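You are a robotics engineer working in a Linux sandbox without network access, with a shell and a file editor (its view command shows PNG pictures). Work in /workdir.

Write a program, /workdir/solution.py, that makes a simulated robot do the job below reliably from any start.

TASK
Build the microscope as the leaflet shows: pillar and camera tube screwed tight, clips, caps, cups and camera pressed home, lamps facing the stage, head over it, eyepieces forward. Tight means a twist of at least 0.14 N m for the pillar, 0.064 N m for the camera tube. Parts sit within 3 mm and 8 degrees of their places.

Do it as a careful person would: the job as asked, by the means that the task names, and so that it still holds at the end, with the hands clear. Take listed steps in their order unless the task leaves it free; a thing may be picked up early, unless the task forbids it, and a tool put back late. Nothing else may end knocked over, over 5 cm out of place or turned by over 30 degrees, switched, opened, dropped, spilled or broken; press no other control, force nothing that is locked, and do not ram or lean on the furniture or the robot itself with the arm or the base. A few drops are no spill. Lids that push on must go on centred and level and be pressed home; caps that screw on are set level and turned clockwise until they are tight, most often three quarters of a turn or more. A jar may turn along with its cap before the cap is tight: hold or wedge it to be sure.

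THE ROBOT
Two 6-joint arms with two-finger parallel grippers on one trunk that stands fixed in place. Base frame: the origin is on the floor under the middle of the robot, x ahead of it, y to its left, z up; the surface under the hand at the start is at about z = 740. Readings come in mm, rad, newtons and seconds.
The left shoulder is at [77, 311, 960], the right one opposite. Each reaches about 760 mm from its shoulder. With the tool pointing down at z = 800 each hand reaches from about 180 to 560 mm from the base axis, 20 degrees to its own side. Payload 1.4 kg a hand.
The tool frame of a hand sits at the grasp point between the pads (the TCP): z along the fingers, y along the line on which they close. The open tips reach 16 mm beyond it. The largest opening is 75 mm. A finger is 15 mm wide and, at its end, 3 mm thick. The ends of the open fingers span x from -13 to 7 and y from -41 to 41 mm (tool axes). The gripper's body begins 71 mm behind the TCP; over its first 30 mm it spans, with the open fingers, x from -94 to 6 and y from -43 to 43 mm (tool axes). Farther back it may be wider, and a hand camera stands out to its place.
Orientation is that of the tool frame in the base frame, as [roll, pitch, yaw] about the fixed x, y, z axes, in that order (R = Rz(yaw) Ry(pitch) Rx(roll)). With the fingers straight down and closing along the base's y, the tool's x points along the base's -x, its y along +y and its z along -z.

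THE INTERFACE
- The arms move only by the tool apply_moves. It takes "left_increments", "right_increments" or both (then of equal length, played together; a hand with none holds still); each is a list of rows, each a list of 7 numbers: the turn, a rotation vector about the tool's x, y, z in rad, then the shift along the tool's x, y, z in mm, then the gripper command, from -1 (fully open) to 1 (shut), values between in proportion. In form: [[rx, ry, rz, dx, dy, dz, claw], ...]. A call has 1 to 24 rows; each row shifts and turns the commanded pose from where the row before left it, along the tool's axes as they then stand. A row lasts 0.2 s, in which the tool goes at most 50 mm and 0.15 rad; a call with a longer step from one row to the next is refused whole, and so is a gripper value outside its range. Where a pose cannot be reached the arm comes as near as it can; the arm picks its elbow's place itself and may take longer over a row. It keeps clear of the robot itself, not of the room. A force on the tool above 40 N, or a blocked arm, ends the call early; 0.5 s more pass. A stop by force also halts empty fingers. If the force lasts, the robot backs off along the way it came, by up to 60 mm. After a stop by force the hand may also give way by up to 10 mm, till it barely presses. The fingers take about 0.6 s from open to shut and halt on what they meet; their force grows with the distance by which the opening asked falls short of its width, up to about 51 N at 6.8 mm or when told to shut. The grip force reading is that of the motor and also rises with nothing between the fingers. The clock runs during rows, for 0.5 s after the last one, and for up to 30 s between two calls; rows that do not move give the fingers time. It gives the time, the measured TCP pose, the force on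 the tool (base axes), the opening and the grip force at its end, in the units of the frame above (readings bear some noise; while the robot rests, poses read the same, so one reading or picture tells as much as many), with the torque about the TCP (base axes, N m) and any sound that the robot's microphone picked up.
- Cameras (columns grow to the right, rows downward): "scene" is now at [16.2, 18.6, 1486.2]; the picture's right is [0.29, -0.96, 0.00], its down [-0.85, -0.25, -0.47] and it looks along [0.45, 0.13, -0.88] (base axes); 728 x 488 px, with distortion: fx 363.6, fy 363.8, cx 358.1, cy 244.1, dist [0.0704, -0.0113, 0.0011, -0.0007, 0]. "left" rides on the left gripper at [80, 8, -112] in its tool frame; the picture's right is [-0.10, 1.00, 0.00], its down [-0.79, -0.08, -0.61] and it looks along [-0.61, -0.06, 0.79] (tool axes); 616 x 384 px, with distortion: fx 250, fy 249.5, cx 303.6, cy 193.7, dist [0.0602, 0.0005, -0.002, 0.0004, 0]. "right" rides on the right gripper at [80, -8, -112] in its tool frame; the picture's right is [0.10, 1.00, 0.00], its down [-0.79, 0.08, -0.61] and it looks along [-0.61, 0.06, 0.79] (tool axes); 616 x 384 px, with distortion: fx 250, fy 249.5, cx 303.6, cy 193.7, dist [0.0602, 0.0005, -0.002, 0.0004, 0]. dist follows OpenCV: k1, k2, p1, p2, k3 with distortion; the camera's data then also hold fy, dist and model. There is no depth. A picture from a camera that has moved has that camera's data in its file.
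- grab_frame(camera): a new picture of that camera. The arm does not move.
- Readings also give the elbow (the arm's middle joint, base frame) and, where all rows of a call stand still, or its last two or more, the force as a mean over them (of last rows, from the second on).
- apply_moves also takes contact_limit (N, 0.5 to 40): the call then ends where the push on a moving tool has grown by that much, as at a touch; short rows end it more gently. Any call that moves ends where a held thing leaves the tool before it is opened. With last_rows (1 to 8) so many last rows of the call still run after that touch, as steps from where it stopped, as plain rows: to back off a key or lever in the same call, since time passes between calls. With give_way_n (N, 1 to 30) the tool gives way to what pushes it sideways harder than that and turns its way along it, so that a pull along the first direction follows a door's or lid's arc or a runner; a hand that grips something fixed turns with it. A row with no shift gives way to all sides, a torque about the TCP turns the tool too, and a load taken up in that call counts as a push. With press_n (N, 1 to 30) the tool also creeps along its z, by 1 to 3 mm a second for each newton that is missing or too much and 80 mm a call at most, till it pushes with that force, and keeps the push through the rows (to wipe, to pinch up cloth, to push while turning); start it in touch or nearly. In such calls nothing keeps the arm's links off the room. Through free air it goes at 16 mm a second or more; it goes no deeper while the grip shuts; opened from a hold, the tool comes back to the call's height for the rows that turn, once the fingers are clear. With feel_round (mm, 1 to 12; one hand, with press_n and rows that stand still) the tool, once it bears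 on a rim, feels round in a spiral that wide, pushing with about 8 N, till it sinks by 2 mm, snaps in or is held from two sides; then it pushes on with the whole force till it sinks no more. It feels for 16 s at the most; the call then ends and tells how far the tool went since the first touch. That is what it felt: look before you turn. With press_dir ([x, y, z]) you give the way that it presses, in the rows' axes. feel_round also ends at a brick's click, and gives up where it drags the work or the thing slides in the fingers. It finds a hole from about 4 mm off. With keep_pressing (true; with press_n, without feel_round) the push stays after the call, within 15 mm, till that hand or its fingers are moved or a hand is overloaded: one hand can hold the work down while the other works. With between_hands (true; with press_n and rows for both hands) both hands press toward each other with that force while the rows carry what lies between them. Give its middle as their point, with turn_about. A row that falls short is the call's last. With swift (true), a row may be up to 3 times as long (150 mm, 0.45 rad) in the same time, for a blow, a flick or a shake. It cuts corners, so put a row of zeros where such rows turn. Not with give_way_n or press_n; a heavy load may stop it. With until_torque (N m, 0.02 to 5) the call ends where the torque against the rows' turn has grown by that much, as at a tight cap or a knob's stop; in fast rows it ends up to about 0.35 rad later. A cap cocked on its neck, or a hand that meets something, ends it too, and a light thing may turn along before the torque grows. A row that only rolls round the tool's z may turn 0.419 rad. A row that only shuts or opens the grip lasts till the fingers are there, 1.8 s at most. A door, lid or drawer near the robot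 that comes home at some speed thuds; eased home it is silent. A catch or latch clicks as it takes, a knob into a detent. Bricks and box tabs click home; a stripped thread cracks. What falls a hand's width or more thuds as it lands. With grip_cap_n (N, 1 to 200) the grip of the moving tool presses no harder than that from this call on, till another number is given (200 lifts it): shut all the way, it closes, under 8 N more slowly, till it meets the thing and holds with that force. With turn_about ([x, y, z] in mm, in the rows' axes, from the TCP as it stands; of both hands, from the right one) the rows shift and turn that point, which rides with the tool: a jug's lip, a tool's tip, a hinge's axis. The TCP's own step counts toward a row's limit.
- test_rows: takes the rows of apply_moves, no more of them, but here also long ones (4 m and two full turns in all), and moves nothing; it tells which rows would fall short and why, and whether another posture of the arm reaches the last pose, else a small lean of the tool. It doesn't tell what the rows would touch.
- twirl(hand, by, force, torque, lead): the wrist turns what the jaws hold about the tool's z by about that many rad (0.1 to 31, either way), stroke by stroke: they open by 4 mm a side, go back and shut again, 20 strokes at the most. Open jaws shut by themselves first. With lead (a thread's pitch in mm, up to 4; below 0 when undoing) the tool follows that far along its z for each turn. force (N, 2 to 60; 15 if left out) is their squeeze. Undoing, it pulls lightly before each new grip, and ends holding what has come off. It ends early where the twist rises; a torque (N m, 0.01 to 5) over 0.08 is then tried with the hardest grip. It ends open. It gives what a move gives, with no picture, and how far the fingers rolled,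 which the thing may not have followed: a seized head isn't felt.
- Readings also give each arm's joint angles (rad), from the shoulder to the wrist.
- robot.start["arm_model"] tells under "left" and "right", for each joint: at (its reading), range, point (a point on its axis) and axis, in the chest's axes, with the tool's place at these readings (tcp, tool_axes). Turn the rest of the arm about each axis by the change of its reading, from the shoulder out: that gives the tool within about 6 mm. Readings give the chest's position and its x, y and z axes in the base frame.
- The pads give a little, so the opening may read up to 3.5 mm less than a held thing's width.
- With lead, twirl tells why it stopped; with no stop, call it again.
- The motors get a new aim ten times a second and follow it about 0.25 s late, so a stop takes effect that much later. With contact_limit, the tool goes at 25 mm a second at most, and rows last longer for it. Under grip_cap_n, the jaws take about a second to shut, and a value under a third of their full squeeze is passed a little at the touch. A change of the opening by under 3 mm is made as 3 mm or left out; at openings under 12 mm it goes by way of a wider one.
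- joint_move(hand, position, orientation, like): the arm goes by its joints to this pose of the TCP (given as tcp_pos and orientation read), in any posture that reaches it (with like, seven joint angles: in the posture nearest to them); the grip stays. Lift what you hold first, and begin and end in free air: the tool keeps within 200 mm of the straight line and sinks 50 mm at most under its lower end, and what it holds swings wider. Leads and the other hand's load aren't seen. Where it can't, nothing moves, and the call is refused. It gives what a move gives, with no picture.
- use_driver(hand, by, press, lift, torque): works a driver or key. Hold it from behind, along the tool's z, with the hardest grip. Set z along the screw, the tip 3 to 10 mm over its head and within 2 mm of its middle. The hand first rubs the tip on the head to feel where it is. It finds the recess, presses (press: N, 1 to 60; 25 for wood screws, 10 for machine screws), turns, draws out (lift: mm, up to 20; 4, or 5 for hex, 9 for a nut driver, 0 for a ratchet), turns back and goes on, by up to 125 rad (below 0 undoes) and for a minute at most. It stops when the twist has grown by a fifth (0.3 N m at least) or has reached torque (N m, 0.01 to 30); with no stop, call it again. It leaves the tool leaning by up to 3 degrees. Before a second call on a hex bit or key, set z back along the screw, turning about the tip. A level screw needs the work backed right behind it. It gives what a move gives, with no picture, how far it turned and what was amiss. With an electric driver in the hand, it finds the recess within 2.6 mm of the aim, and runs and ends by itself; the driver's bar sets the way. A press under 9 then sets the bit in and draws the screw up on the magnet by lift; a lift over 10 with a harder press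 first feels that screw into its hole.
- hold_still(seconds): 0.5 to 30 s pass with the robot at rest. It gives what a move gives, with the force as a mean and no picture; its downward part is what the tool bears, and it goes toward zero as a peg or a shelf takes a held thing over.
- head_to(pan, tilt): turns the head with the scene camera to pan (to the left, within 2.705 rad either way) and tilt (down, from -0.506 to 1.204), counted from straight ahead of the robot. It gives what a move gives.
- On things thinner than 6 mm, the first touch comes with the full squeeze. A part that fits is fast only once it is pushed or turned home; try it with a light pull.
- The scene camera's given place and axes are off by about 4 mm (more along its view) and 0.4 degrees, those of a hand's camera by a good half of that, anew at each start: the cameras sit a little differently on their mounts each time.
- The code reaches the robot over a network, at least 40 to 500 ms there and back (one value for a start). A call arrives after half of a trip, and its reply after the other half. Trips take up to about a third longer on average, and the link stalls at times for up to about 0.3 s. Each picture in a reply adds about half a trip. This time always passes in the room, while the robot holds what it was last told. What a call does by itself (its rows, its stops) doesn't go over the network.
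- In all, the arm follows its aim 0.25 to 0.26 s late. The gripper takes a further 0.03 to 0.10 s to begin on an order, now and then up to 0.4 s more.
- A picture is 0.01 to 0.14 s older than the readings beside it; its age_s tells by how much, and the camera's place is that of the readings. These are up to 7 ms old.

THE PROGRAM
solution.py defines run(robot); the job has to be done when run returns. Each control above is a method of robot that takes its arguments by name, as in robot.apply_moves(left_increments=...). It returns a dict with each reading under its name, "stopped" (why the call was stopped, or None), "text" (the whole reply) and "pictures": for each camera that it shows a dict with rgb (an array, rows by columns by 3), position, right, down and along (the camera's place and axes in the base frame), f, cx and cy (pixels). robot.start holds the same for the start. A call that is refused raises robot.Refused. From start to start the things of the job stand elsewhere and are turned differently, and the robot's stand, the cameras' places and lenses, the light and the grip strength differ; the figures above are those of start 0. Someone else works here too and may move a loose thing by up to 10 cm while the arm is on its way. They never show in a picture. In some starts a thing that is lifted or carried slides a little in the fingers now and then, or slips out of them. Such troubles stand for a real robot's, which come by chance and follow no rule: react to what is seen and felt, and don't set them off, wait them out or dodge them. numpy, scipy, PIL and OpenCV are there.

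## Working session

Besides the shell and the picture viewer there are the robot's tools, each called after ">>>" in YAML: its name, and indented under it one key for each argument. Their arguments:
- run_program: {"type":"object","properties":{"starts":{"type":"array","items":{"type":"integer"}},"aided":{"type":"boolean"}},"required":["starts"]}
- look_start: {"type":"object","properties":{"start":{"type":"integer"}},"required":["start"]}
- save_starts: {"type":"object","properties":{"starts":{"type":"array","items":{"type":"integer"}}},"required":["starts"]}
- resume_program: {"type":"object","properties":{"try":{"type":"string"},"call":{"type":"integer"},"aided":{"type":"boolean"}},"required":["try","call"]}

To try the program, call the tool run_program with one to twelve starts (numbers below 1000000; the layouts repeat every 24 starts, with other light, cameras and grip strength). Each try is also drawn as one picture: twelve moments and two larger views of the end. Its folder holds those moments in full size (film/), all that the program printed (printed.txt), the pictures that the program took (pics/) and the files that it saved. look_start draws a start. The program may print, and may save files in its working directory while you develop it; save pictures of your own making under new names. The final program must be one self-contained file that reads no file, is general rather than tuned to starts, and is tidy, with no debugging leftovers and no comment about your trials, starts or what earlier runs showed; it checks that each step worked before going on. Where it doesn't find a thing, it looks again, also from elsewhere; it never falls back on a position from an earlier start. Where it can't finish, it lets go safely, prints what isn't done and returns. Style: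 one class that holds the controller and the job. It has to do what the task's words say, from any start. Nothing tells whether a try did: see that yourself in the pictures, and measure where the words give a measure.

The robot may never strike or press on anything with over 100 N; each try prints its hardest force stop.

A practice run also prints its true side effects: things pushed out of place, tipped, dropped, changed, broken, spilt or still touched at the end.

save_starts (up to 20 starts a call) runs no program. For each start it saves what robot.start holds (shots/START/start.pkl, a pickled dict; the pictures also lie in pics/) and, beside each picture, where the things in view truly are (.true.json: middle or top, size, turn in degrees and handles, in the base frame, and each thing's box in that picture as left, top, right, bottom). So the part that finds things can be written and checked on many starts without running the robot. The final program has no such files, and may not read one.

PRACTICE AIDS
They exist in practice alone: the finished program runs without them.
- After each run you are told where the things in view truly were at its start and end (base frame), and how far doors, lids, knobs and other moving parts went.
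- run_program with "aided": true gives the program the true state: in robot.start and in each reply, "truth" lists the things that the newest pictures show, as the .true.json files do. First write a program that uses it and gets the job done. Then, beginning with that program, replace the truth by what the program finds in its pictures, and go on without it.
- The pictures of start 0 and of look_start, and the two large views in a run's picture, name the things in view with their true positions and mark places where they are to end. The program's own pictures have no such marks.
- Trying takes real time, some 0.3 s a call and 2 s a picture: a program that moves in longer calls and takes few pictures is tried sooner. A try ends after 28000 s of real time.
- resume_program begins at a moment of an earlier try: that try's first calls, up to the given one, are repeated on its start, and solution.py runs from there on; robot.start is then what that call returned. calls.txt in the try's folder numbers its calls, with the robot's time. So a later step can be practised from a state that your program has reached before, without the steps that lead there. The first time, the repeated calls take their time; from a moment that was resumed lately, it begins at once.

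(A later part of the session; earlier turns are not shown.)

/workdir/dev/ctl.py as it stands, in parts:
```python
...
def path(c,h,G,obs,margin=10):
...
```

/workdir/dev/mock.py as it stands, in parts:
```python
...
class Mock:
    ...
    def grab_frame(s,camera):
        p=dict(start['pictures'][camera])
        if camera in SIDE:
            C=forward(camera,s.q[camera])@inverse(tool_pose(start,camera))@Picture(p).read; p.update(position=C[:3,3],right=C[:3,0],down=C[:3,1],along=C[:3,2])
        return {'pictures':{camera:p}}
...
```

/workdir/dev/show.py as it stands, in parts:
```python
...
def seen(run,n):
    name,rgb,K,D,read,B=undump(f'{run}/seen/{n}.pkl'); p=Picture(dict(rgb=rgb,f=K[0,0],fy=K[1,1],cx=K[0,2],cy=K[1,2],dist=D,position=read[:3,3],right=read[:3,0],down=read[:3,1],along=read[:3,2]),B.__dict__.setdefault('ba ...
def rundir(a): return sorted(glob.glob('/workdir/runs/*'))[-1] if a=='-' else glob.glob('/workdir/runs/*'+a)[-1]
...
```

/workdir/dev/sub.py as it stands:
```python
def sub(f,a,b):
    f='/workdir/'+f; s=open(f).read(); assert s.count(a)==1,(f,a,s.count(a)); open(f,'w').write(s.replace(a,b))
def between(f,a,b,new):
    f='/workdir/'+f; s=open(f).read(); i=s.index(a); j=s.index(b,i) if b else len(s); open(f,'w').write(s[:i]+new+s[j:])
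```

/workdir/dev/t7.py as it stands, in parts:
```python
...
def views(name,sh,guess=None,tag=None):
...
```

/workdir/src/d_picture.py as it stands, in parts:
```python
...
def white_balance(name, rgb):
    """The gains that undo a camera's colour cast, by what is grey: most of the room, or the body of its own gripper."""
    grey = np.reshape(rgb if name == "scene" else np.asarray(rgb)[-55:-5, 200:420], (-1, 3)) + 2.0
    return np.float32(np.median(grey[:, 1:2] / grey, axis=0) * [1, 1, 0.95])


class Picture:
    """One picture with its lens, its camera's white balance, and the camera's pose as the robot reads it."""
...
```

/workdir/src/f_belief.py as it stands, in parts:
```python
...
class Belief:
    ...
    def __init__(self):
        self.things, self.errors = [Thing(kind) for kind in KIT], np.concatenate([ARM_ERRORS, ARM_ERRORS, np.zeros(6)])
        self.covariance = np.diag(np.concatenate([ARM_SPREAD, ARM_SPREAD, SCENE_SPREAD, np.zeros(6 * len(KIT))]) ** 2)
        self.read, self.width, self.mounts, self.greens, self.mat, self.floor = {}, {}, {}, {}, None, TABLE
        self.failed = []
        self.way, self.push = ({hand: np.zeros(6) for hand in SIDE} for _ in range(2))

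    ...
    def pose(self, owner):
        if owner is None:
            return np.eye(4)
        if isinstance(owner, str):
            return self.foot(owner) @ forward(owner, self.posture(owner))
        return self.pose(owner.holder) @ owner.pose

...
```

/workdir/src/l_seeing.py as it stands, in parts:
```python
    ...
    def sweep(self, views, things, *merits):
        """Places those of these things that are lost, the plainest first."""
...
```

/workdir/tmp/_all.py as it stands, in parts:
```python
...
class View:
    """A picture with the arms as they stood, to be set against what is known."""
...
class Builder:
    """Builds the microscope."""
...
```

```bash
cd /workdir/dev; python - <<'EOF'
from sub import *
sub('src/f_belief.py','''        self.read, self.width, self.mounts, self.greens, self.mat, self.floor = {}, {}, {}, {}, None, TABLE
        self.failed = []
''','''        self.read, self.width, self.mounts, self.balances, self.greens = {}, {}, {}, {}, {}
        self.mat, self.floor, self.failed = None, TABLE, []
''')
sub('dev/mock.py','Picture(p).read','Picture(p,np.ones(3,np.float32)).read')
EOF
cat mock.py | cut -c1-220; cat > t82.py <<'EOF'
from show import *
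run=rundir(sys.argv[1]); last=int(sys.argv[2]); ns=sorted(int(os.path.basename(f)[:-4]) for f in glob.glob(run+'/seen/*.pkl')); ns=[n for n in ns if 4<n<=last]
bal={}; views=[]; greens={}
for n in ns:
    name,p,B=seen(run,n)
    if name not in bal: bal[name]=white_balance(name,p.rgb) if len(sys.argv)<4 else np.ones(3,np.float32); print(name,bal[name])
    p.balance=bal[name]; B.greens=greens; views.append(View(B,name,p))
print(greens)
class S: belief=B; note=staticmethod(lambda *a: print(*a) if a[4] or a[2]<0.8 else 0)
t=time.time(); Builder.sweep(S,views,[t for t in B.things if t.lost],1.15,0.95,0.75); print(time.time()-t)
for t in B.things: print(t.kind,np.round(t.pose[:3,3]),end='; ')
EOF
python t82.py 045_start180 44
```

```text
"mock.py RUN state: runs the job from a saved state in a perfect kinematic world (smoke test of code paths)"
from show import *
import traceback
run=rundir(sys.argv[1]); n,d=undump(f'{run}/state_{sys.argv[2]}.pkl')
start=pickle.load(open('/workdir/shots/0/start.pkl','rb'))
class Mock:
    class Refused(Exception): pass
    def __init__(s,reads): s.start=dict(start); s.q=dict(reads); s.w={h:75. for h in SIDE}; s.n=0; s.start=s.reply()
    def reply(s):
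        r=dict(start); r.update(stopped=None,text=''); s.n+=1
        for h in SIDE:
            q=s.q[h]*np.where([1,0,0,0,1,1],-SIDE[h],1); T=forward(h,s.q[h])
            r[h+'_joint angles']=[q[0],q[1],0,q[2],q[3],q[4]+math.pi/2,q[5]]; r[h+'_tcp_pos']=T[:3,3]; r[h+'_orientation']=Rotation.from_matrix(T[:3,:3]).as_euler('xyz'); r[h+'_width']=s.w[h]
            r[h+'_wrist_torque']=np.zeros(3); r[h+'_wrist_force']=np.zeros(3)
        return r
    def apply_moves(s,**k):
        for h in SIDE:
            if h+'_increments' in k:
                T=b.aim[h]
                for row in k[h+'_increments']: T=T@frame(row[3:6],rot(np.array(row[:3])))
                q=backward(h,T); lag=q-b.lead(h,q)-b.belief.push[h]*(1/STIFFNESS+b.belief.errors[b.belief.span(h,FLEX)])-s.q[h]; f=b.friction(h,q); s.q[h]=s.q[h]+lag-np.clip(lag,-f,f)
                s.w[h]=(1-row[6])*37.5 if row[6]<1 else (s.want if 'grip_cap_n' in k else s.w[h])
        return s.reply()
    def joint_move(s,hand,position,orientation,**k):
        h=hand; q=backward(h,frame(position,Rotation.from_euler('xyz',orientation).as_matrix())); lag=q-b.lead(h,q)-b.belief.push[h]*(1/STIFFNESS+b.belief.errors[b.belief.span(h,FLEX)])-s.q[h]; f=b.friction(h,q); s.q[h]=
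        return s.reply()
    def grab_frame(s,camera):
        p=dict(start['pictures'][camera])
        if camera in SIDE:
            C=forward(camera,s.q[camera])@inverse(tool_pose(start,camera))@Picture(p,np.ones(3,np.float32)).read; p.update(position=C[:3,3],right=C[:3,0],down=C[:3,1],along=C[:3,2])
        return {'pictures':{camera:p}}
Belief.observe=lambda s,name,pic,thing,least=0,extra=None: 0.8 if extra is None else (0.8,50,np.zeros(6))
class M(Builder):
    def note(s,*w):
        if w[0] in os.environ.get('SAY','TROUBLE,TROUBLE in recovery,plan,stroke,inspected,bedded,room').split(','): print(s.robot.n,*w,flush=True)
    def spy(s,*a): return ''
    spy_on=spy
    def survey(s): pass
    def push(s,*a): super().push(*a); return 0
    def is_in(s,*a): super().is_in(*a); return True
    def twist(s,*a): return -1
    def grasp(s,part,leg,squeeze=None): s.robot.want=leg.width-1; return super().grasp(part,leg,squeeze)
    def press(s,seat,push): push(np.array([3.,3])); s.snapped=seat.fast=True
b=M(Mock(d['belief'].read)); b.__dict__.update({k:v for k,v in d.items() if k in('belief','steps','gripped')}); b.take(b.robot.start); b.aim={h:forward(h,b.belief.read[h]) for h in SIDE}
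for st in b.steps:
    for seat in st: seat.flaw='x'
if len(sys.argv)>3: exec(sys.argv[3])
t0=time.time(); b.work(); print('calls',b.robot.n,'cpu',time.time()-t0)
left [0.72 1.   1.17]
right [0.96 1.   1.01]
scene [0.97 1.   1.02]
{'left': array([ 79.83, 108.19,  91.62], dtype=float32), 'right': array([104.55, 140.05, 118.71], dtype=float32), 'scene': array([ 88.38, 118.49,  99.47], dtype=float32)}
find head 1.15 1.2545778518426454 True True
find arm 1.15 1.2145458575285957 True True
find pillar 1.15 1.4835529636819986 True True
find sleeve 1.15 1.2678069434649126 True True
find camera 1.15 1.3317159658887365 True True
find plate 1.15 1.4262982048342638 True True
find filter 1.15 1.5809682592172436 True False
find tube 1.15 1.336033747317797 True False
find eyepiece 1.15 1.3819653204627542 True True
find eyepiece 1.15 1.282050717165014 True False
find cup 1.15 1.3009981113430793 True False
find cup 1.15 1.27298187251044 True False
find cap 1.15 1.410926276257213 True True
find lamp 1.15 1.263272663334401 True True
find lamp 1.15 1.2289146070990973 True True
find clip 1.15 1.250041687128721 True True
find clip 1.15 1.1736149962996525 True True
23.059149503707886
leaflet [715. 122. 740.]; base [479.  97. 740.]; wide tray [364. 437. 740.]; small tray [ 537. -207.  739.]; head [ 395. -113.  773.]; arm [509. 354. 739.]; pillar [ 540. -212.  744.]; sleeve [572. 529. 740.]; camera [671. -28. 740.]; plate [363. 440. 753.]; filter [355. 520. 754.]; tube [ 432. -285.  755.]; eyepiece [306.  76. 759.]; eyepiece [ 343. -283.  759.]; cup [ 752. -250.  740.]; cup [ 541. -293.  740.]; cap [ 419. -227.  740.]; lamp [692. 232. 747.]; lamp [544. 422. 747.]; clip [341. 311. 750.]; clip [693. 419. 745.]; 
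```

```bash
cd /workdir; cat src/m_job.py
```

```text
    # ------------------------------------------------------------ taking and leaving parts

    def grasp(self, part, leg, squeeze=None):
        """Takes a part with a leg's grip, after a close look at it and at what lies round it."""
        belief, hand, width = self.belief, leg.hand, min(leg.width + leg.spare, 75)
        self.park(OTHER[hand])
        self.prepare(hand, width)
        self.tried = belief.pose(part) @ leg.take
        self.go(hand, belief.pose(part) @ leg.take @ frame(-35 * Z))
        self.review(hand, part)
        flush = part.kind == "clip" and apply(self.tried, CORNERS)[:, 2].min() < TABLE + 2
        for back in (29, 22, 14, 6, 0):
            tool, space = belief.pose(part) @ leg.take, Space(belief, hand)
            tight = back and min(space.clearance(space.postures(tool @ frame(min(8 - back, -4) * Z)), width)) < 5.5
            target, loose = tool @ frame(-back * Z), tool[:3, 2] if back > 6 else None
            if flush and not back:
                loose = unit(self.fall(hand, tool[:3, 3]))
                target = shifted(tool, -2 * loose)
            if back == 14 and not tight:
                self.slide(hand, target)
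            elif tight or back < 14:
                tolerance = 1.5 if tight else 2.5 if back else 1.0 if part.shape.radius < 32 or part.kind in ("plate", "lamp") else 2.0
                miss = self.settle(hand, target, None, loose, tolerance)
                if np.linalg.norm(miss[:3]) > 5 + 0.5 * back + flush:
                    raise Trouble(f"something is in the way at the {part.kind}")
            if back == 14:
                self.review(hand, part, wide=False)
        if flush:
            corner = min(apply(belief.pose(hand), CORNERS), key=lambda corner: corner[2])
            self.dip(hand, corner, Z, max(corner[2] - TABLE + 0.5, 0.1))
        width = self.shut(hand, squeeze or SQUEEZE.get(part.kind, 50))
        self.note("grasp", part.kind, miss, width, leg.width)
        if not -4.5 - 10 * (part.kind == "cup") < width - leg.width < max(0.05 * leg.width - 0.4, 0.1):
            self.let_go(hand, leg.width + leg.spare - width)
            if part.seat is None:
                self.lose(part)
            raise Trouble(f"the {part.kind} is not in the grip")

    def hold(self, part, leg):
        """From now on a part rides with the hand whose fingers have shut on it and lined it up."""
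        belief, hand = self.belief, leg.hand
        belief.hand_over(part, hand)
        part.pose = turned(part.pose, swing(part.pose[:3, :3] @ leg.grip[:3, 1], Y), apply(part.pose, leg.point))
        part.pose = shifted(part.pose, -apply(part.pose, leg.point)[1] * Y)
        part.pinched, self.gripped = leg.point, belief.width[hand]
        belief.loosen(part, belief.in_grip(part, (0.6, 20, 0.6), (20, 2, 20)))
        slopes = both(belief.pose(hand)).T @ belief.between(part, hand, apply(belief.pose(part), leg.point))
        belief.constrain(slopes[[1, 3, 5]], np.zeros(3), np.array([0.3, 0.012, 0.012]))
        belief.loosen(part, belief.in_grip(part, 0, 0, 5))

    def pick_up(self, part, leg):
        self.grasp(part, leg)
        self.hold(part, leg)
        self.slide(leg.hand, shifted(self.belief.pose(leg.hand), leg.start.out))
        self.check_hold(part)

    def check_hold(self, part, *others, wide=False):
        """Sees that a part is still in the hand and how it sits there, and that these other things have not moved."""
        hand = part.holder
        share = self.review(hand, part, *others, wide=wide)
        self.note("held", share, self.belief.width[hand])
        if self.belief.width[hand] < 0.5 * self.gripped:
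            raise Trouble(f"the {part.kind} has slipped out")

    def let_go(self, hand, spare):
        """Takes back any pull or push, opens the fingers and draws them back."""
        read = self.belief.read[hand]
        if (np.abs(backward(hand, self.aim[hand]) - read) > 2 * self.friction(hand, read) + 0.01).any():
            self.relax(hand)
        self.open(hand, self.belief.width[hand] + spare + 1)
        self.back_off(hand, 35)

    def set_down(self, part, goal):
        belief, hand = self.belief, part.holder
        self.go(hand, shifted(goal, (22 + 12 * self.heavy(hand)) * Z) @ inverse(part.pose))
        self.check_hold(part, wide=True)
        self.slide(hand, shifted(goal, 5 * Z) @ inverse(part.pose))
        self.settle(hand, shifted(goal, 3 * Z) @ inverse(part.pose), tolerance=2)
        low = apply(belief.pose(part), part.shape.cloud)
        low = low[low[:, 2].argmin()]
        self.dip(hand, low, Z, low[2] - apply(goal, part.shape.cloud)[:, 2].min() + 0.5)
        pose = belief.pose(part)
        self.note("down", difference(pose, goal))
        belief.hand_over(part, None)
        belief.pin(part, frame([*pose[:2, 3], goal[2, 3]], goal[:3, :3]), np.zeros((6, 6)))
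        belief.loosen(part, doubt((2.5, 2.5, 0.4), (1.5, 1.5, 5)))
        self.let_go(hand, 8 + 11 * (part.kind == "cup"))
        self.review(hand, part, wide=False)

    def put_aside(self, part, *clear):
        """Lays a held part on a free place of the mat, well away from the points to keep clear."""
        belief = self.belief
        goal = best_goal(belief, part, table_stops(belief, part, clear))[2]
        if goal is not None:
            return self.set_down(part, goal)
        goal = best_goal(belief, part, last_resorts(belief, part))[2]
        if goal is None:
            raise Trouble(f"there is no place to lay the {part.kind} down")
        self.set_down(part, goal)
        self.lose(part)
        raise Trouble(f"the {part.kind} could not be laid down flat")

    def drag(self, part, leg):
        """Slides the head to a better place if a leg only gets it by an end or askew. Tells whether it has.

        The hand bears about half of its weight meanwhile, so that it neither swings in the grip nor tips over."""
        belief, hand = self.belief, leg.hand
        poor = part.kind == "head" and (leg.width < 50 or not np.allclose(leg.take, leg.grip))
        path = best_drag(belief, part, leg) if poor else None
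        if path is None:
            return False
        self.grasp(part, leg)
        pinch, step = apply(belief.pose(hand) @ inverse(leg.grip), leg.point), (path[-1] - path[0])[:3, 3] * [1, 1, 0]
        self.bear(hand, [path[0], *path, path[-1]], pinch, 3.2 * Z + 2 * step / (np.linalg.norm(step) + 5))
        self.bear(hand, path[[-1] * 3], pinch + step, np.zeros(3))
        pose = belief.pose(hand) @ inverse(leg.grip)
        self.note("dragged to", difference(belief.pose(hand), path[-1]), step, self.spy_on(part))
        belief.place(part, frame([*pose[:2, 3], part.pose[2, 3]], spin(2, rotvec(pose)[2])), doubt((4, 4, 1), (1, 1, 5)))
        self.let_go(hand, leg.spare)
        self.review(hand, part, wide=False)
        return True

    def make_room(self, part, things):
        """Moves the first of these things that a hand can take away from a part. Tells whether there was one."""
        spot = apply(self.belief.pose(part), part.shape.middle)
        for thing in things:
            _, legs = plan(self.belief, thing, table_stops(self.belief, thing, [spot]))
            self.note("room", thing.kind, len(legs))
            if legs:
                self.pick_up(thing, legs[0])
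                self.put_aside(thing, spot)
                return True
        return False

    # ------------------------------------------------------------ putting parts in

    def home(self, seat):
        return self.belief.pose(seat.parent) @ seat.pose

    def tip(self, part):
        return apply(self.belief.pose(part), part.shape.low[2] * Z)

    def offset(self, part, seat):
        """Where a part's lower end is against where it is when home, in the seat's axes."""
        return apply(inverse(self.home(seat)), self.tip(part)) - part.shape.low[2] * Z

    def yaw(self, part, seat, folds=None):
        """By how much a part is turned from the way it has to face in its seat."""
        axes, folds = (inverse(self.home(seat)) @ self.belief.pose(part))[:3, :3], folds or (4 if part.kind == "camera" else 1)
        return wrap(folds * math.atan2(axes[1, 0] - axes[0, 1], axes[0, 0] + axes[1, 1])) / folds

    def tool_for(self, part, seat, offset, yaw=None):
        """The tool's pose that puts a held part square to its seat, by this offset in the seat's axes from home."""
        yaw = self.yaw(part, seat, 1) if yaw is None else yaw
        return self.home(seat) @ frame(offset, spin(2, yaw)) @ inverse(part.pose)

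    def watch(self, part, seat, eyes, slides=True):
        """Sees with these cameras how a held part stands to its seat."""
        views, seen, bearer = [], [], seat.parent
        while bearer.seat and bearer.kind not in SWIVELS:
            bearer = bearer.holder
        for eye in eyes:
            shares = self.look(eye, seat.parent, but=part)
            seen += [shares[seat.parent], shares[bearer]]
            views.append(self.view)
        if slides and views:
            self.check_grip(part, views)
        shares = [self.fit(part, None, view) for view in views]
        views and self.note("watch", shares, seen, self.offset(part, seat), self.spy_on(part))
        if max((share for share in seen if share is not None), default=1) < 0.3:
            raise Trouble(f"the {seat.parent.kind} is not seen where it was")

    def sights(self, hand, point, axis):
        """The line of sight of a hand's camera to a point, and that line laid square to an axis."""
        sight = unit(point - apply(self.belief.pose(hand), [80, 0, -112]))
        return [sight, unit(sight - sight @ axis * axis)]

    def witness(self, hand, seat):
        """Brings the other hand's camera to see a seat's mouth from the side. Gives the cameras that see it."""
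        home = self.home(seat)
        mouth, axis = apply(home, (SHAPES[seat.kind].low[2] + seat.entry) * Z), home[:3, 2]
        avoid = [axis, *self.sights(hand, mouth, axis)[:1 + (seat.kind in ("clip", "lamp"))]]
        targets = [mouth + up * axis + 6 * side for up in (1, 8, 16) for side in (X, Y, -X, -Y)]
        return [hand] if self.vantage(OTHER[hand], targets, 160, (15, 50), avoid) is None else [hand, OTHER[hand]]

    def poise(self, part, seat, spot, yaw):
        """Holds a part where a dip of the shoulder takes it to this spot at its seat's mouth."""
        hand, home = part.holder, self.home(seat)
        fall = self.fall(hand, self.tip(part))
        offset = np.append(spot, seat.entry) + 3.2 * (fall @ home[:3, :3]) / (fall @ home[:3, 2])
        miss = self.settle(hand, self.tool_for(part, seat, offset, yaw), apply(home, offset + part.shape.low[2] * Z),
                           unit(fall), 0.55 * seat.catch)
        self.note("poised", spot, miss)
        if np.linalg.norm(miss[:3]) > 5 + seat.catch:
            raise Trouble(f"something is in the way of the {part.kind}")

    def push(self, part, seat, forces):
        """Pushes a held part toward its seat with one force after another. Gives how far it still is from home."""
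        tool = self.tool_for(part, seat, self.offset(part, seat) * Z)
        self.bear(part.holder, [tool] * len(forces), self.tip(part), -np.outer(forces, self.home(seat)[:3, 2]))
        self.note("push", max(forces), self.offset(part, seat), np.array(self.reply[part.holder + "_wrist_force"]))
        return self.offset(part, seat)[2]

    def show(self, clip, seat, yaw):
        """Sees from the side how a clip sits in the grip, well over its seat or else nearer to the other hand.
        Close to the deck, its bright metal is lost against the white."""
        belief, hand, over = self.belief, clip.holder, self.tool_for(clip, seat, (seat.entry + 55) * Z, yaw)
        for share in (0, 0.4, 0.8):
            space = Space(belief, hand)
            posture = space.postures(shifted(over, share * ([400, 0, over[2, 3] + 40] - over[:3, 3])))
            if space.slack(posture) < 0.05 or min(space.clearance(posture, belief.width[hand], self.load(hand))) < 15:
                continue
            self.travel(hand, posture)
            pin = [self.tip(clip) + up * Z + 3 * side for up in (0, 4, 8) for side in (X, Y, -X, -Y)]
            if self.vantage(OTHER[hand], pin, 135 + 25 * share, (8, 50), [Z, *self.sights(hand, pin[0], Z)], dark=True) is not None:
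                self.check_hold(clip, seat.parent)
                belief.loosen(clip, belief.in_grip(clip, (1, 0.1, 1), (0.3, 6, 0.3), 4))
                self.watch(clip, seat, [OTHER[hand], hand])
                return self.park(OTHER[hand])

    def hover(self, part, seat, yaw):
        """Brings a held part to just over its seat. Gives the cameras that see it there."""
        hand = part.holder
        if part.kind == "clip":
            self.show(part, seat, yaw)
        self.go(hand, self.tool_for(part, seat, (seat.entry + 14 + 14 * self.heavy(hand)) * Z, yaw))
        self.check_hold(part, seat.parent)
        eyes = self.witness(hand, seat)
        if self.heavy(hand):
            self.watch(part, seat, eyes)
            self.settle(hand, self.tool_for(part, seat, (seat.entry + 17) * Z, yaw), tolerance=3)
        self.slide(hand, self.tool_for(part, seat, (seat.entry + 7) * Z, yaw), 4)
        return eyes

    def enter(self, part, seat, yaw):
        """Brings a held part into the mouth of its seat, trying spot after spot round where it is seen. Gives its yaw."""
        hand, axis, misses = part.holder, self.home(seat)[:3, 2], np.zeros((0, 2))
        self.tried, swings = self.tool_for(part, seat, 0 * Z, yaw), seat.on not in ("base", "pillar")
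        eyes = self.hover(part, seat, yaw)
        for count in range(9):
            if count == 4 and part.kind == "clip":
                self.park(OTHER[hand])
                eyes, misses = self.hover(part, seat, yaw), misses[:1]
            before = self.offset(part, seat)
            self.watch(part, seat, eyes if count % 2 == 0 else eyes[:swings], slides=part.kind != "clip")
            if part.kind in SWIVELS and abs(wrap(self.yaw(part, seat) - yaw)) > 12 * DEG:
                yaw = self.yaw(part, seat)
            misses += (self.offset(part, seat) - before)[:2] * (not swings)
            spot = likeliest(misses, seat.catch)
            self.poise(part, seat, spot, yaw)
            self.dip(hand, self.tip(part), axis, self.offset(part, seat)[2] - seat.entry + min(seat.free, 2.8))
            landed = self.offset(part, seat)[:2]
            self.note("dipped", seat.entry, self.offset(part, seat))
            if seat.drop:
                self.watch(part, seat, eyes, slides=False)
                if count > 1 or np.linalg.norm(self.offset(part, seat)[:2]) < 0.8:
                    return yaw
            else:
                misses = np.vstack([misses, np.linspace(landed, spot, 1 + int(np.linalg.norm(landed - spot) / (1.5 * seat.catch)))])
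                if self.push(part, seat, [1, 2, 3, 3]) < seat.entry - 0.55 * seat.free and self.is_in(part, seat, eyes):
< truncated lines 261-538 >
...1:])
        self.look(hand, bearer)
        self.note("dragged", rotvec(inverse(pose) @ bearer.pose)[2] / DEG)
        return abs(rotvec(inverse(pose) @ bearer.pose)[2])

    def screw(self, part, seat):
        """Turns a part clockwise, stroke by stroke, till the pads slip on it or its bearer turns along with it,
        at a twist well above the one asked for."""
        belief, thread, firm = self.belief, SCREWS[part.kind], 0
        leg, share = self.take_to_turn(part, (-200 * DEG, 0), thread.squeeze)
        hand, start, pivot = leg.hand, belief.pose(part) @ leg.take, belief.pose(part) @ frame(leg.point[2] * Z)
        centre = pivot[:3, 3]
        while True:
            stroke = -min(share * 200 * DEG, max((thread.turns - 0.1 - part.turns) * 2 * math.pi, thread.last))
            arc, twists = self.arc(belief.pose(hand), pivot, stroke), []
            for half in (arc[:len(arc) // 2], arc[len(arc) // 2:]):
                self.bear(hand, [belief.pose(hand), *half, half[-1], half[-1]], pivot[:3, 3], -thread.press * pivot[:3, 2])
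                twists.append(-self.twist(hand, pivot))
            self.bear(hand, [belief.pose(hand)] * 2, pivot[:3, 3], np.zeros(3))
            self.open(hand, leg.width + max(leg.spare, 10))
            part.turns -= stroke / (2 * math.pi)
            part.pose = seat.pose @ frame(max(thread.turns - part.turns, 0) * thread.lead * Z)
            dragged = self.dragged(hand, seat.parent, stroke) if seat.parent.kind in SWIVELS else 0
            firm = firm + 1 if np.mean(twists) > thread.twist else 0
            self.note("twist", twists, part.turns, self.spy(hand))
            seat.fast = (dragged > 15 * DEG or firm >= thread.strokes) and part.turns > 0.7 * thread.turns
            if seat.fast or dragged > 15 * DEG or part.turns > thread.turns + 2.5:
                break
            pivot = belief.pose(part) @ frame(leg.point[2] * Z)
            tool = shifted(start, pivot[:3, 3] - centre)
            self.follow(hand, [self.reading(hand, pose) for pose in self.arc(tool, pivot, stroke)[::3][::-1]], 45)
            self.settle(hand, tool, tolerance=2)
            self.shut(hand, thread.squeeze)
        self.seat_down(part, seat, 0 if seat.fast else 2)
        self.let_go(hand, 0)
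        self.confirm(part, seat, hand)
        if not seat.fast:
            raise Trouble(f"the {part.kind} does not get tight")

    def askew(self, part, goal=0.0):
        """By how much a seated part has to turn to get the goal's yaw, and the arm under a head to stand over the stage."""
        bearer = part.seat.parent
        return np.array([wrap(goal - self.yaw(part, part.seat)), -self.yaw(bearer, bearer.seat) if part.kind == "head" else 0])

    def square(self, part, goal, leeway):
        """Whether a seated part has the goal's yaw, within so many times what is allowed."""
        return (np.abs(self.askew(part, goal)) < leeway * np.array([ASKEW[part.kind], ASKEW["arm"]]) + 0.15 * abs(goal)).all()

    def swivel(self, part, goal=0.0):
        """Turns a seated part till it has the goal's yaw. The head takes the arm that bears it along to its place."""
        for count in range(8):
            if self.square(part, goal, max(1, 0.75 + 0.2 * count)):
                return
            turns = self.askew(part, goal)
            leg, share = self.take_to_turn(part, turns)
            self.steer(part, leg.hand, self.askew(part, goal) if share == 1 else share * turns)
            self.let_go(leg.hand, leg.spare)
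            self.confirm(part, part.seat, leg.hand)
        raise Trouble(f"the {part.kind} does not face the right way")

    def fasten(self, clip, seat):
        """Turns a clip in its hole till its blade is seen to lie over the plate, and presses it home.
        One that is home has to be drawn up a little before it turns."""
        hand = max(SIDE, key=lambda hand: SIDE[hand] * self.tip(clip)[1])
        for count in range(7):
            square, turns = self.square(clip, 0, 1 + 0.06 * count), self.askew(clip)
            if square and seat.fast and clip.sure:
                return
            if square and seat.fast:
                self.park(OTHER[hand])
                self.vantage(hand, self.tip(clip) + 12 * Z, 150, (40, 80))
                self.confirm(clip, seat, hand)
            elif square and clip.sure and (count > 1 or len(self.belief.failed) > 2):
                self.stamp(clip, seat)
            else:
                leg, share = self.take_to_turn(clip, turns)
                hand, self.snapped = leg.hand, seat.fast
                try:
                    self.aim_blade(clip, hand, self.askew(clip) if share == 1 else share * turns)
                    if not self.snapped and self.square(clip, 0, 1) and (clip.sure or count > 2):
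                        self.lean_on(seat, hand, self.belief.pose(hand), self.tip(clip))
                    self.let_go(hand, leg.spare)
                finally:
                    seat.fast = self.snapped
                    self.seat_down(clip, seat, 0 if seat.fast else 1.5)
                self.confirm(clip, seat, hand)
        raise Trouble("the clip does not lie over the plate")

    def aim_blade(self, clip, hand, turns):
        """Turns a seated clip that a hand grips, and then by what its blade is seen to lack if that is little."""
        if self.snapped:
            self.dip(hand, self.tip(clip), Z, -1.5)
        for _ in range(3):
            if abs(turns[0]) > 2 * DEG:
                self.steer(clip, hand, turns)
            self.look(hand, clip.holder, but=clip)
            clip.sure, turns = self.bearing(clip) or clip.sure, self.askew(clip)
            if not 2.5 * DEG < abs(turns[0]) < 20 * DEG:
                break

    def steer(self, part, hand, turns):
        """Turns a seated part that a hand grips, and its bearer, by these angles."""
        belief, tool, axis = self.belief, self.belief.pose(hand), self.belief.pose(part)[:3, 2]
        origin, pivot = belief.pose(part)[:3, 3], belief.pose(part.holder)[:3, 3]
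        inside, done, aim = apply(inverse(tool), origin), np.zeros(2), np.zeros(2)
        for _ in range(4):
            aim += turns - done
            shares = np.linspace(0, 1, math.ceil(np.abs((aim - done) * [1, 3]).max() / 0.125) + 2)
            path = [swung(belief, part, done + share * (aim - done)) @ tool for share in (*shares, 1)]
            self.bear(hand, path, apply(belief.pose(hand), inside), -0.5 * axis)
            radii = [(point - pivot) * [1, 1, 0] for point in (origin, apply(belief.pose(hand), inside))]
            done[1] = swing(*radii)[2] if turns[1] else 0
            done[0] = rotvec(belief.pose(hand) @ inverse(tool)) @ axis - done[1]
            self.note("swivel", np.degrees(turns), np.degrees(done), self.twist(hand, belief.pose(part)))
            if (np.abs(turns - done) < 0.4 * np.array([ASKEW[part.kind], ASKEW["arm"]])).all():
                break
        self.bear(hand, [belief.pose(hand)] * 2, origin, np.zeros(3))
        self.unsettle(part, 2 + abs(done[0]) / DEG / 15, done[0])
        self.unsettle(part.holder, 1, done[1])

    def present(self, part, seat, most):
        """Turns the head for the time being, if that brings the cost of filling a seat on it under the most allowed."""
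        belief, head = self.belief, self.belief.of("head")[0]
        pose = head.pose
        for yaw in np.array([30, -30, 60, -60]) * DEG if most > 4 and seat.on in ("head", "tube", "eyepiece") else ():
            head.pose = about_z(head.seat.pose, yaw)
            cost = plan(belief, part, seat_stops(belief, part, seat))[0]
            head.pose = pose
            if cost < most:
                self.swivel(head, yaw)
                return True
        return False

    # ------------------------------------------------------------ the job

    def recover(self):
        """Frees both hands after a step that has not worked."""
        belief = self.belief
        for hand in sorted(SIDE, key=lambda hand: belief.held(hand) is not None):
            part = belief.held(hand)
            if part and belief.width[hand] < 0.5 * self.gripped:
                self.trace(part, self.seat, hand)
            elif part:
                self.withdraw(hand, 25 * Z, 45 * Z)
                self.find_all()
                self.put_aside(part)
            if self.room(hand) < 10:
                self.let_go(hand, 8 * (self.claw[hand] == 1))
            self.park(hand)

    def trace(self, part, seat, hand):
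        """Sees whether a part that has left the fingers by the seat at hand has fallen into it. If not, it has to be looked for."""
        *aside, height = self.offset(part, seat)
        if seat.kind == part.kind and seat.part is None and math.hypot(*aside) < 25 + 0.5 * part.shape.radius and height < seat.entry + 60:
            self.seat_down(part, seat, 1.5 * bool(seat.fit))
            with contextlib.suppress(Trouble):
                self.let_go(hand, 10)
                if self.confirm(part, seat, hand) and (part.kind == "clip" or (self.fit(part) or 0) > 0.55):
                    if not lacks(self.belief, self.view.name, self.view.picture, part):
                        return
            self.unseat(part, seat)
        if not part.lost:
            self.lose(part)

    def clear(self):
        """Keeps at freeing the hands when something comes in between."""
        for count in range(6):
            for hand in filter(self.belief.held, SIDE) if count == 4 else ():
                self.abandon(hand)
            with contextlib.suppress(*self.setbacks):
                return self.recover()

    def abandon(self, hand):
        """Lowers a part for which no place is found till it touches something, and lets it go there."""
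        belief, part = self.belief, self.belief.held(hand)
        height = apply(belief.pose(part), part.shape.cloud)[:, 2].min() - TABLE
        path = [self.reading(hand, shifted(belief.pose(hand), -down * Z)) for down in np.linspace(0, height, 24)]
        with contextlib.suppress(*self.setbacks):
            self.play(hand, [read + self.lead(hand, read) for read in path], contact_limit=10)
        belief.hand_over(part, None)
        with contextlib.suppress(*self.setbacks):
            self.let_go(hand, 10)
        self.lose(part)

    def find_all(self):
        """Looks for lost things that have not been searched for since they went missing."""
        for everywhere in (False, True, True):
            if any(thing.lost and thing not in self.missing and (everywhere or thing.clues) for thing in self.belief.things):
                self.search(everywhere)
        self.missing = [thing for thing in self.belief.things if thing.lost]

    def fill(self, seat):
        """Gets one seat's part in, fast and facing the right way."""
        belief = self.belief
        if any(map(belief.held, SIDE)):
            self.recover()
        self.find_all()
        if seat.part is None:
            if seat.parent.lost or all(part.lost or part.seat for part in belief.of(seat.kind)):
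                self.search(True)
            parts = [part for part in belief.of(seat.kind) if not part.lost and part.seat is None]
            if seat.parent.lost or not parts:
                raise Trouble(f"the {seat.on if parts else seat.kind} is not found")
            self.bring(min(parts, key=lambda part: len(parts) > 1 and plan(belief, part, seat_stops(belief, part, seat))[0]), seat)
        if seat.fit is None and not seat.drop and self.offset(seat.part, seat)[2] > 2.5:
            self.hold(seat.part, self.take_to_turn(seat.part, (STEP, 0))[0])
            self.finish(seat.part, seat, None)
            raise Trouble(f"the {seat.kind} sticks on its way in")
        if seat.drop and not seat.fast:
            self.bed(seat.part, seat)
        if seat.kind == "clip":
            self.fasten(seat.part, seat)
        elif seat.kind in SWIVELS:
            self.swivel(seat.part)
        elif seat.fit and not seat.fast:
            (self.stamp if seat.fit == "press" else self.screw)(seat.part, seat)

    def achieve(self, seat):
        """Tries to fill a seat, each time in another way. Gives what stood against it last, or None."""
        self.belief.failed.clear()
        self.seat = seat
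        for _ in range(8):
            self.tried = seat.flaw = None
            try:
                return self.fill(seat)
            except self.setbacks as setback:
                self.note("TROUBLE", setback)
                seat.flaw = str(setback)
                self.belief.failed.append(NOWHERE if self.tried is None else self.tried)
            self.clear()
        return seat.flaw

    def inspect(self):
        """Sees from above and from both sides how the parts that swivel have come to stand."""
        belief = self.belief
        for hand in SIDE:
            self.park(OTHER[hand])
            for kind in ("head", "lamp"):
                part = max(belief.of(kind), key=lambda part: SIDE[hand] * belief.pose(part)[1, 3])
                self.unsettle(part, 2)
                if self.vantage(hand, apply(belief.pose(part), part.shape.middle), 200, (40, 80)) is not None:
                    self.look(hand)
                    if kind == "lamp" and self.bearing(part):
                        self.fit(part)
        self.note("inspected", [(part.kind, self.yaw(part, part.seat) / DEG) for part in belief.of(*SWIVELS)])

    def square_up(self):
        """Turns back what the later steps have turned."""
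        for _ in range(3):
            with contextlib.suppress(*self.setbacks):
                self.inspect()
            seats = [part.seat for part in self.belief.of("head", "lamp") if not self.square(part, 0, 1.1)]
            if None not in [self.achieve(seat) for seat in seats]:
                break
        for lamp in self.belief.of("lamp"):
            lamp.seat.flaw = None if self.square(lamp, 0, 2) else lamp.seat.flaw

    def build(self):
        """Does the leaflet's steps in their order."""
        self.survey()
        for step in self.steps:
            for i, seat in enumerate(step):
                bearers = [thing for thing in self.belief.of(seat.on) if thing.seat or seat.on == "base"]
                seat.parent = bearers[i % len(bearers)]
                self.achieve(seat)
                if seat.part is None:
                    return
            if step[0].kind == "tube":
                self.achieve(seat.parent.seat)
        self.square_up()

    def work(self):
        """Builds the microscope, clears the hands and tells what is not done."""
        with contextlib.suppress(*self.setbacks):
            self.build()
        self.clear()
        undone = [seat for step in self.steps for seat in step if seat.flaw]
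        for seat in undone:
            print(f"Not done: the {seat.kind} on the {seat.on}: {seat.flaw}.")
        if not undone:
            print("The microscope is built.")

    def note(self, *words):
        pass


def run(robot):
    Builder(robot).work()
```

```bash
cd /workdir; sed -n 261,420p src/m_job.py
```

```text
                    return yaw
                self.push(part, seat, [1, 0])
            self.dip(hand, self.tip(part), axis, self.offset(part, seat)[2] - seat.entry - 3)
            self.unsettle(seat.parent, 1.0)
        raise Trouble(f"the {part.kind} does not go in")

    def is_in(self, part, seat, eyes):
        """Sees whether a held part that has sunk has gone into its seat rather than beside it."""
        firm = seat.fit == "press" and seat.on != "base"
        if firm:
            self.push(part, seat, [5, 7, 7, 4])
        self.unsettle(seat.parent, 1.0)
        if self.snapped:
            return True
        self.watch(part, seat, eyes, slides=False)
        if part.kind == "clip" and self.vacant(part, seat):
            return False
        *aside, height = self.offset(part, seat)
        centred = math.hypot(*aside) < 1.2 + (seat.free + seat.catch) / 2 or (seat.on == "base" and height < 0.25 * seat.entry)
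        return centred and -3 < height < seat.entry - (0.4 + 0.1 * firm) * seat.free

    def lower(self, part, seat, yaw):
        """Slides a held part down to its seat, pushing harder while it sticks. Gives how far it still is from home."""
        height, force = self.offset(part, seat)[2], 2.0
        while height > (1.2 if force < 6 else 2.5) and force < 15:
            heights = np.linspace(height, max(height - 30, -0.5), 3 + int(min(height, 30) / 5))
            path = [self.tool_for(part, seat, h * Z, yaw) for h in heights]
            self.bear(part.holder, path, self.tip(part), -force * self.home(seat)[:3, 2])
            height, before = self.offset(part, seat)[2], height
            force += 3 if height > (before + heights[-1]) / 2 else 0
            self.note("lowered", force, self.offset(part, seat), np.array(self.reply[part.holder + "_wrist_force"]))
        self.push(part, seat, [force, force + 1, force + 1])
        return self.push(part, seat, [force / 2, 0])

    def press(self, seat, push):
        """Has a hand push harder and harder till a part is heard to snap into its seat, in short spells so that the soft
        arm does not count as blocked. Push takes a list of forces, and gives how far from home the part then seems to be."""
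        for force in (6, 9, 12, 15, 18, 21, 24):
            pulse = np.minimum(force, [8, 4 + force / 2, force, force, force, 4 + force / 2, 8])
            try:
                if self.snapped or push(pulse) < -4:
                    break
            except Trouble:
                if "blocked" not in str(self.reply["stopped"]):
                    break
        with contextlib.suppress(Trouble):
            push([4, 2, 0])
        seat.fast = self.snapped

    def touch(self, part, seat):
        """Brings a hand's fingertips to just over a seated part's top. Gives the hand, its pose on the top, and that point."""
        belief, found = self.belief, best_stamp(self.belief, part)
        if found is None:
            raise Trouble(f"no hand can press the {part.kind} home")
        (hand, touch), (height, width), axis = found, TOPS[part.kind], self.home(seat)[:3, 2]
        self.note("stamp", hand, angle(touch[:3, 2], -Z) / DEG)
        self.park(OTHER[hand])
        self.prepare(hand, width)
        self.tried = belief.pose(part) @ touch
        self.go(hand, belief.pose(part) @ frame(12 * Z) @ touch)
        self.review(hand, part, wide=False)
        top, tool = apply(belief.pose(part), height * Z), belief.pose(part) @ touch
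        self.settle(hand, shifted(tool, 2.5 * axis), top + 2.5 * axis, axis, 0.9 + bool(seat.drop))
        return hand, tool, top

    def nudge(self, part, seat):
        """Strokes a disc toward its recess from four sides: the plate by its edge, the sunken filter by its face."""
        belief, (hand, tool, top), home = self.belief, self.touch(part, seat), self.home(seat)
        inside, (x, y, _) = apply(inverse(tool), top), self.offset(part, seat)
        tips = apply(tool, np.vstack([CORNERS + 3 * Y, CORNERS - 3 * Y])) - top
        tool = shifted(tool, apply(home, min(TOPS[part.kind][0], seat.entry) * Z) - top)
        self.slide(hand, shifted(belief.pose(hand), 7 * Z))
        for way in spin(2, (round(2 * math.atan2(y, x) / math.pi) + np.arange(4)) * math.pi / 2) @ X @ home[:3, :3].T:
            edge = part.shape.high[0] - (tips[tips[:, 2] < 4] @ way).min()
            start, end = (edge + 11, edge - 1.5) if part.kind == "plate" else (3, -3)
            self.slide(hand, shifted(tool, start * way + 10 * Z), 15)
            path = [shifted(tool, far * way) for far in (start, start, start, *np.linspace(start, end, 5), end, end)]
            path = [shifted(path[0], 7 * Z), shifted(path[0], 3 * Z), *path]
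            forces = -np.outer([0, 0, 0, 0, 0, 1, 2, 2, 2, 2, 2, 2], way) - np.outer([0, 0, 1, 2, 2, 2, 2, 2, 2, 2, 2, 2], Z)
            self.bear(hand, path, apply(belief.pose(hand), inside), forces)
            self.note("nudged", (difference(belief.pose(hand), path[-1])[:3] @ way, difference(belief.pose(hand), path[-1])[2]))
            self.slide(hand, shifted(path[-1], 3 * way + 10 * Z), 15)
        self.withdraw(hand, 25 * Z, 25 * unit(Z - belief.pose(hand)[:3, 2]))
        return hand

    def bed(self, part, seat):
        """Gets a disc to lie flat, since it may have come to lie on the rim of its recess."""
        for leeway in (1, 1.3, 1.6):
            hand = self.nudge(part, seat)
            self.seat_down(part, seat, 0)
            self.confirm(part, seat, hand)
            if part.kind == "plate" and self.vantage(hand, self.belief.pose(part)[:3, 3], 140, (18, 32)) is not None:
                self.look(hand, part)
            self.note("bedded", self.offset(part, seat), angle(part.pose[:3, 2], Z) / DEG, self.spy_on(part))
            seat.fast = np.linalg.norm(self.offset(part, seat)) < 1.2 * leeway and angle(part.pose[:3, 2], Z) < 1.7 * DEG * leeway
            if seat.fast:
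                return self.seat_down(part, seat, 0)
        raise Trouble(f"the {part.kind} does not lie flat in its recess")

    def lean_on(self, seat, hand, tool, point):
        """Presses a seated part home with a hand that is to bear on this point of it at this pose."""
        axis = self.home(seat)[:3, 2]

        def push(forces):
            self.bear(hand, [tool] * len(forces), point, -np.outer(forces, axis))
            self.note("leaned", max(forces), difference(self.belief.pose(hand), tool), np.array(self.reply[hand + "_wrist_force"]))
            return difference(self.belief.pose(hand), tool)[:3] @ axis + 3

        push([1, 2, 3])
        self.press(seat, push)

    def stamp(self, part, seat):
        """Presses a part that sits loosely on its seat home with the fingertips."""
        self.snapped = False
        axis, (hand, tool, top) = self.home(seat)[:3, 2], self.touch(part, seat)
        self.lean_on(seat, hand, tool, top)
        self.withdraw(hand, 30 * axis, 30 * unit(axis - self.belief.pose(hand)[:3, 2]))
        self.seat_down(part, seat, 0 if seat.fast else self.offset(part, seat)[2])
        self.confirm(part, seat, hand)
        if not seat.fast:
            raise Trouble(f"the {part.kind} has not snapped in")

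    def seat_down(self, part, seat, height):
        """From now on a part rides with its seat's bearer, this far from home; all that bears it may have swivelled."""
        pose = seat.pose @ frame(height * Z, spin(2, self.yaw(part, seat, 1) * (part.kind not in ROUND)))
        part.holder, part.seat, seat.part = seat.parent, seat, part
        rise = 0.4 if seat.fast else 0.7 if height == 0 else 1.5
        aside, lean = (1.2, 2) if seat.drop and not seat.fast else (0.4, seat.lean)
        self.belief.pin(part, pose, doubt((aside, aside, rise), (lean, lean, 3 * (part.kind not in ROUND))))
        self.unsettle(seat.parent, 1.5)

    def unsettle(self, part, degrees, yaw=0.0):
        """Allows that a seated part has turned about its axis by about this angle, and those that bear it a little."""
        if part.kind in SWIVELS:
            part.pose, span = about_z(part.pose, yaw), self.belief.span(part)
            self.belief.covariance[span, span] += doubt(0.15, (0.3 * part.seat.lean, 0.3 * part.seat.lean, degrees))
        if part.seat:
            self.unsettle(part.seat.parent, min(degrees, 2))

    def unseat(self, part, seat):
        self.belief.hand_over(part, None)
        seat.part, seat.fast, part.seat, part.turns = None, False, None, 0.0

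    def vacant(self, clip, seat):
        """Whether the last picture shows a clip's socket empty."""
        return darkness(self.belief, self.view.name, self.view.picture, clip, self.home(seat)) > 2

    def confirm(self, part, seat, hand):
        """Sees how a part sits in its seat, from up to three places, and tells whether it is plainly seen there.
        If it has slid off or fallen, it counts as loose again."""
        sights, slender = [], part.kind in ("clip", "lamp")
        while True:
            self.look(hand, seat.parent, but=part)
            plain = self.sight_clip(part, seat) if part.kind == "clip" else self.sight_part(part, seat, bool(sights))
            if plain or len(sights) == 2:
                return plain
            sights.append(self.vantage(hand, apply(self.belief.pose(part), part.shape.middle), 160, (25 + 15 * slender, 70), sights))
            if sights[-1] is None:
                return False
```

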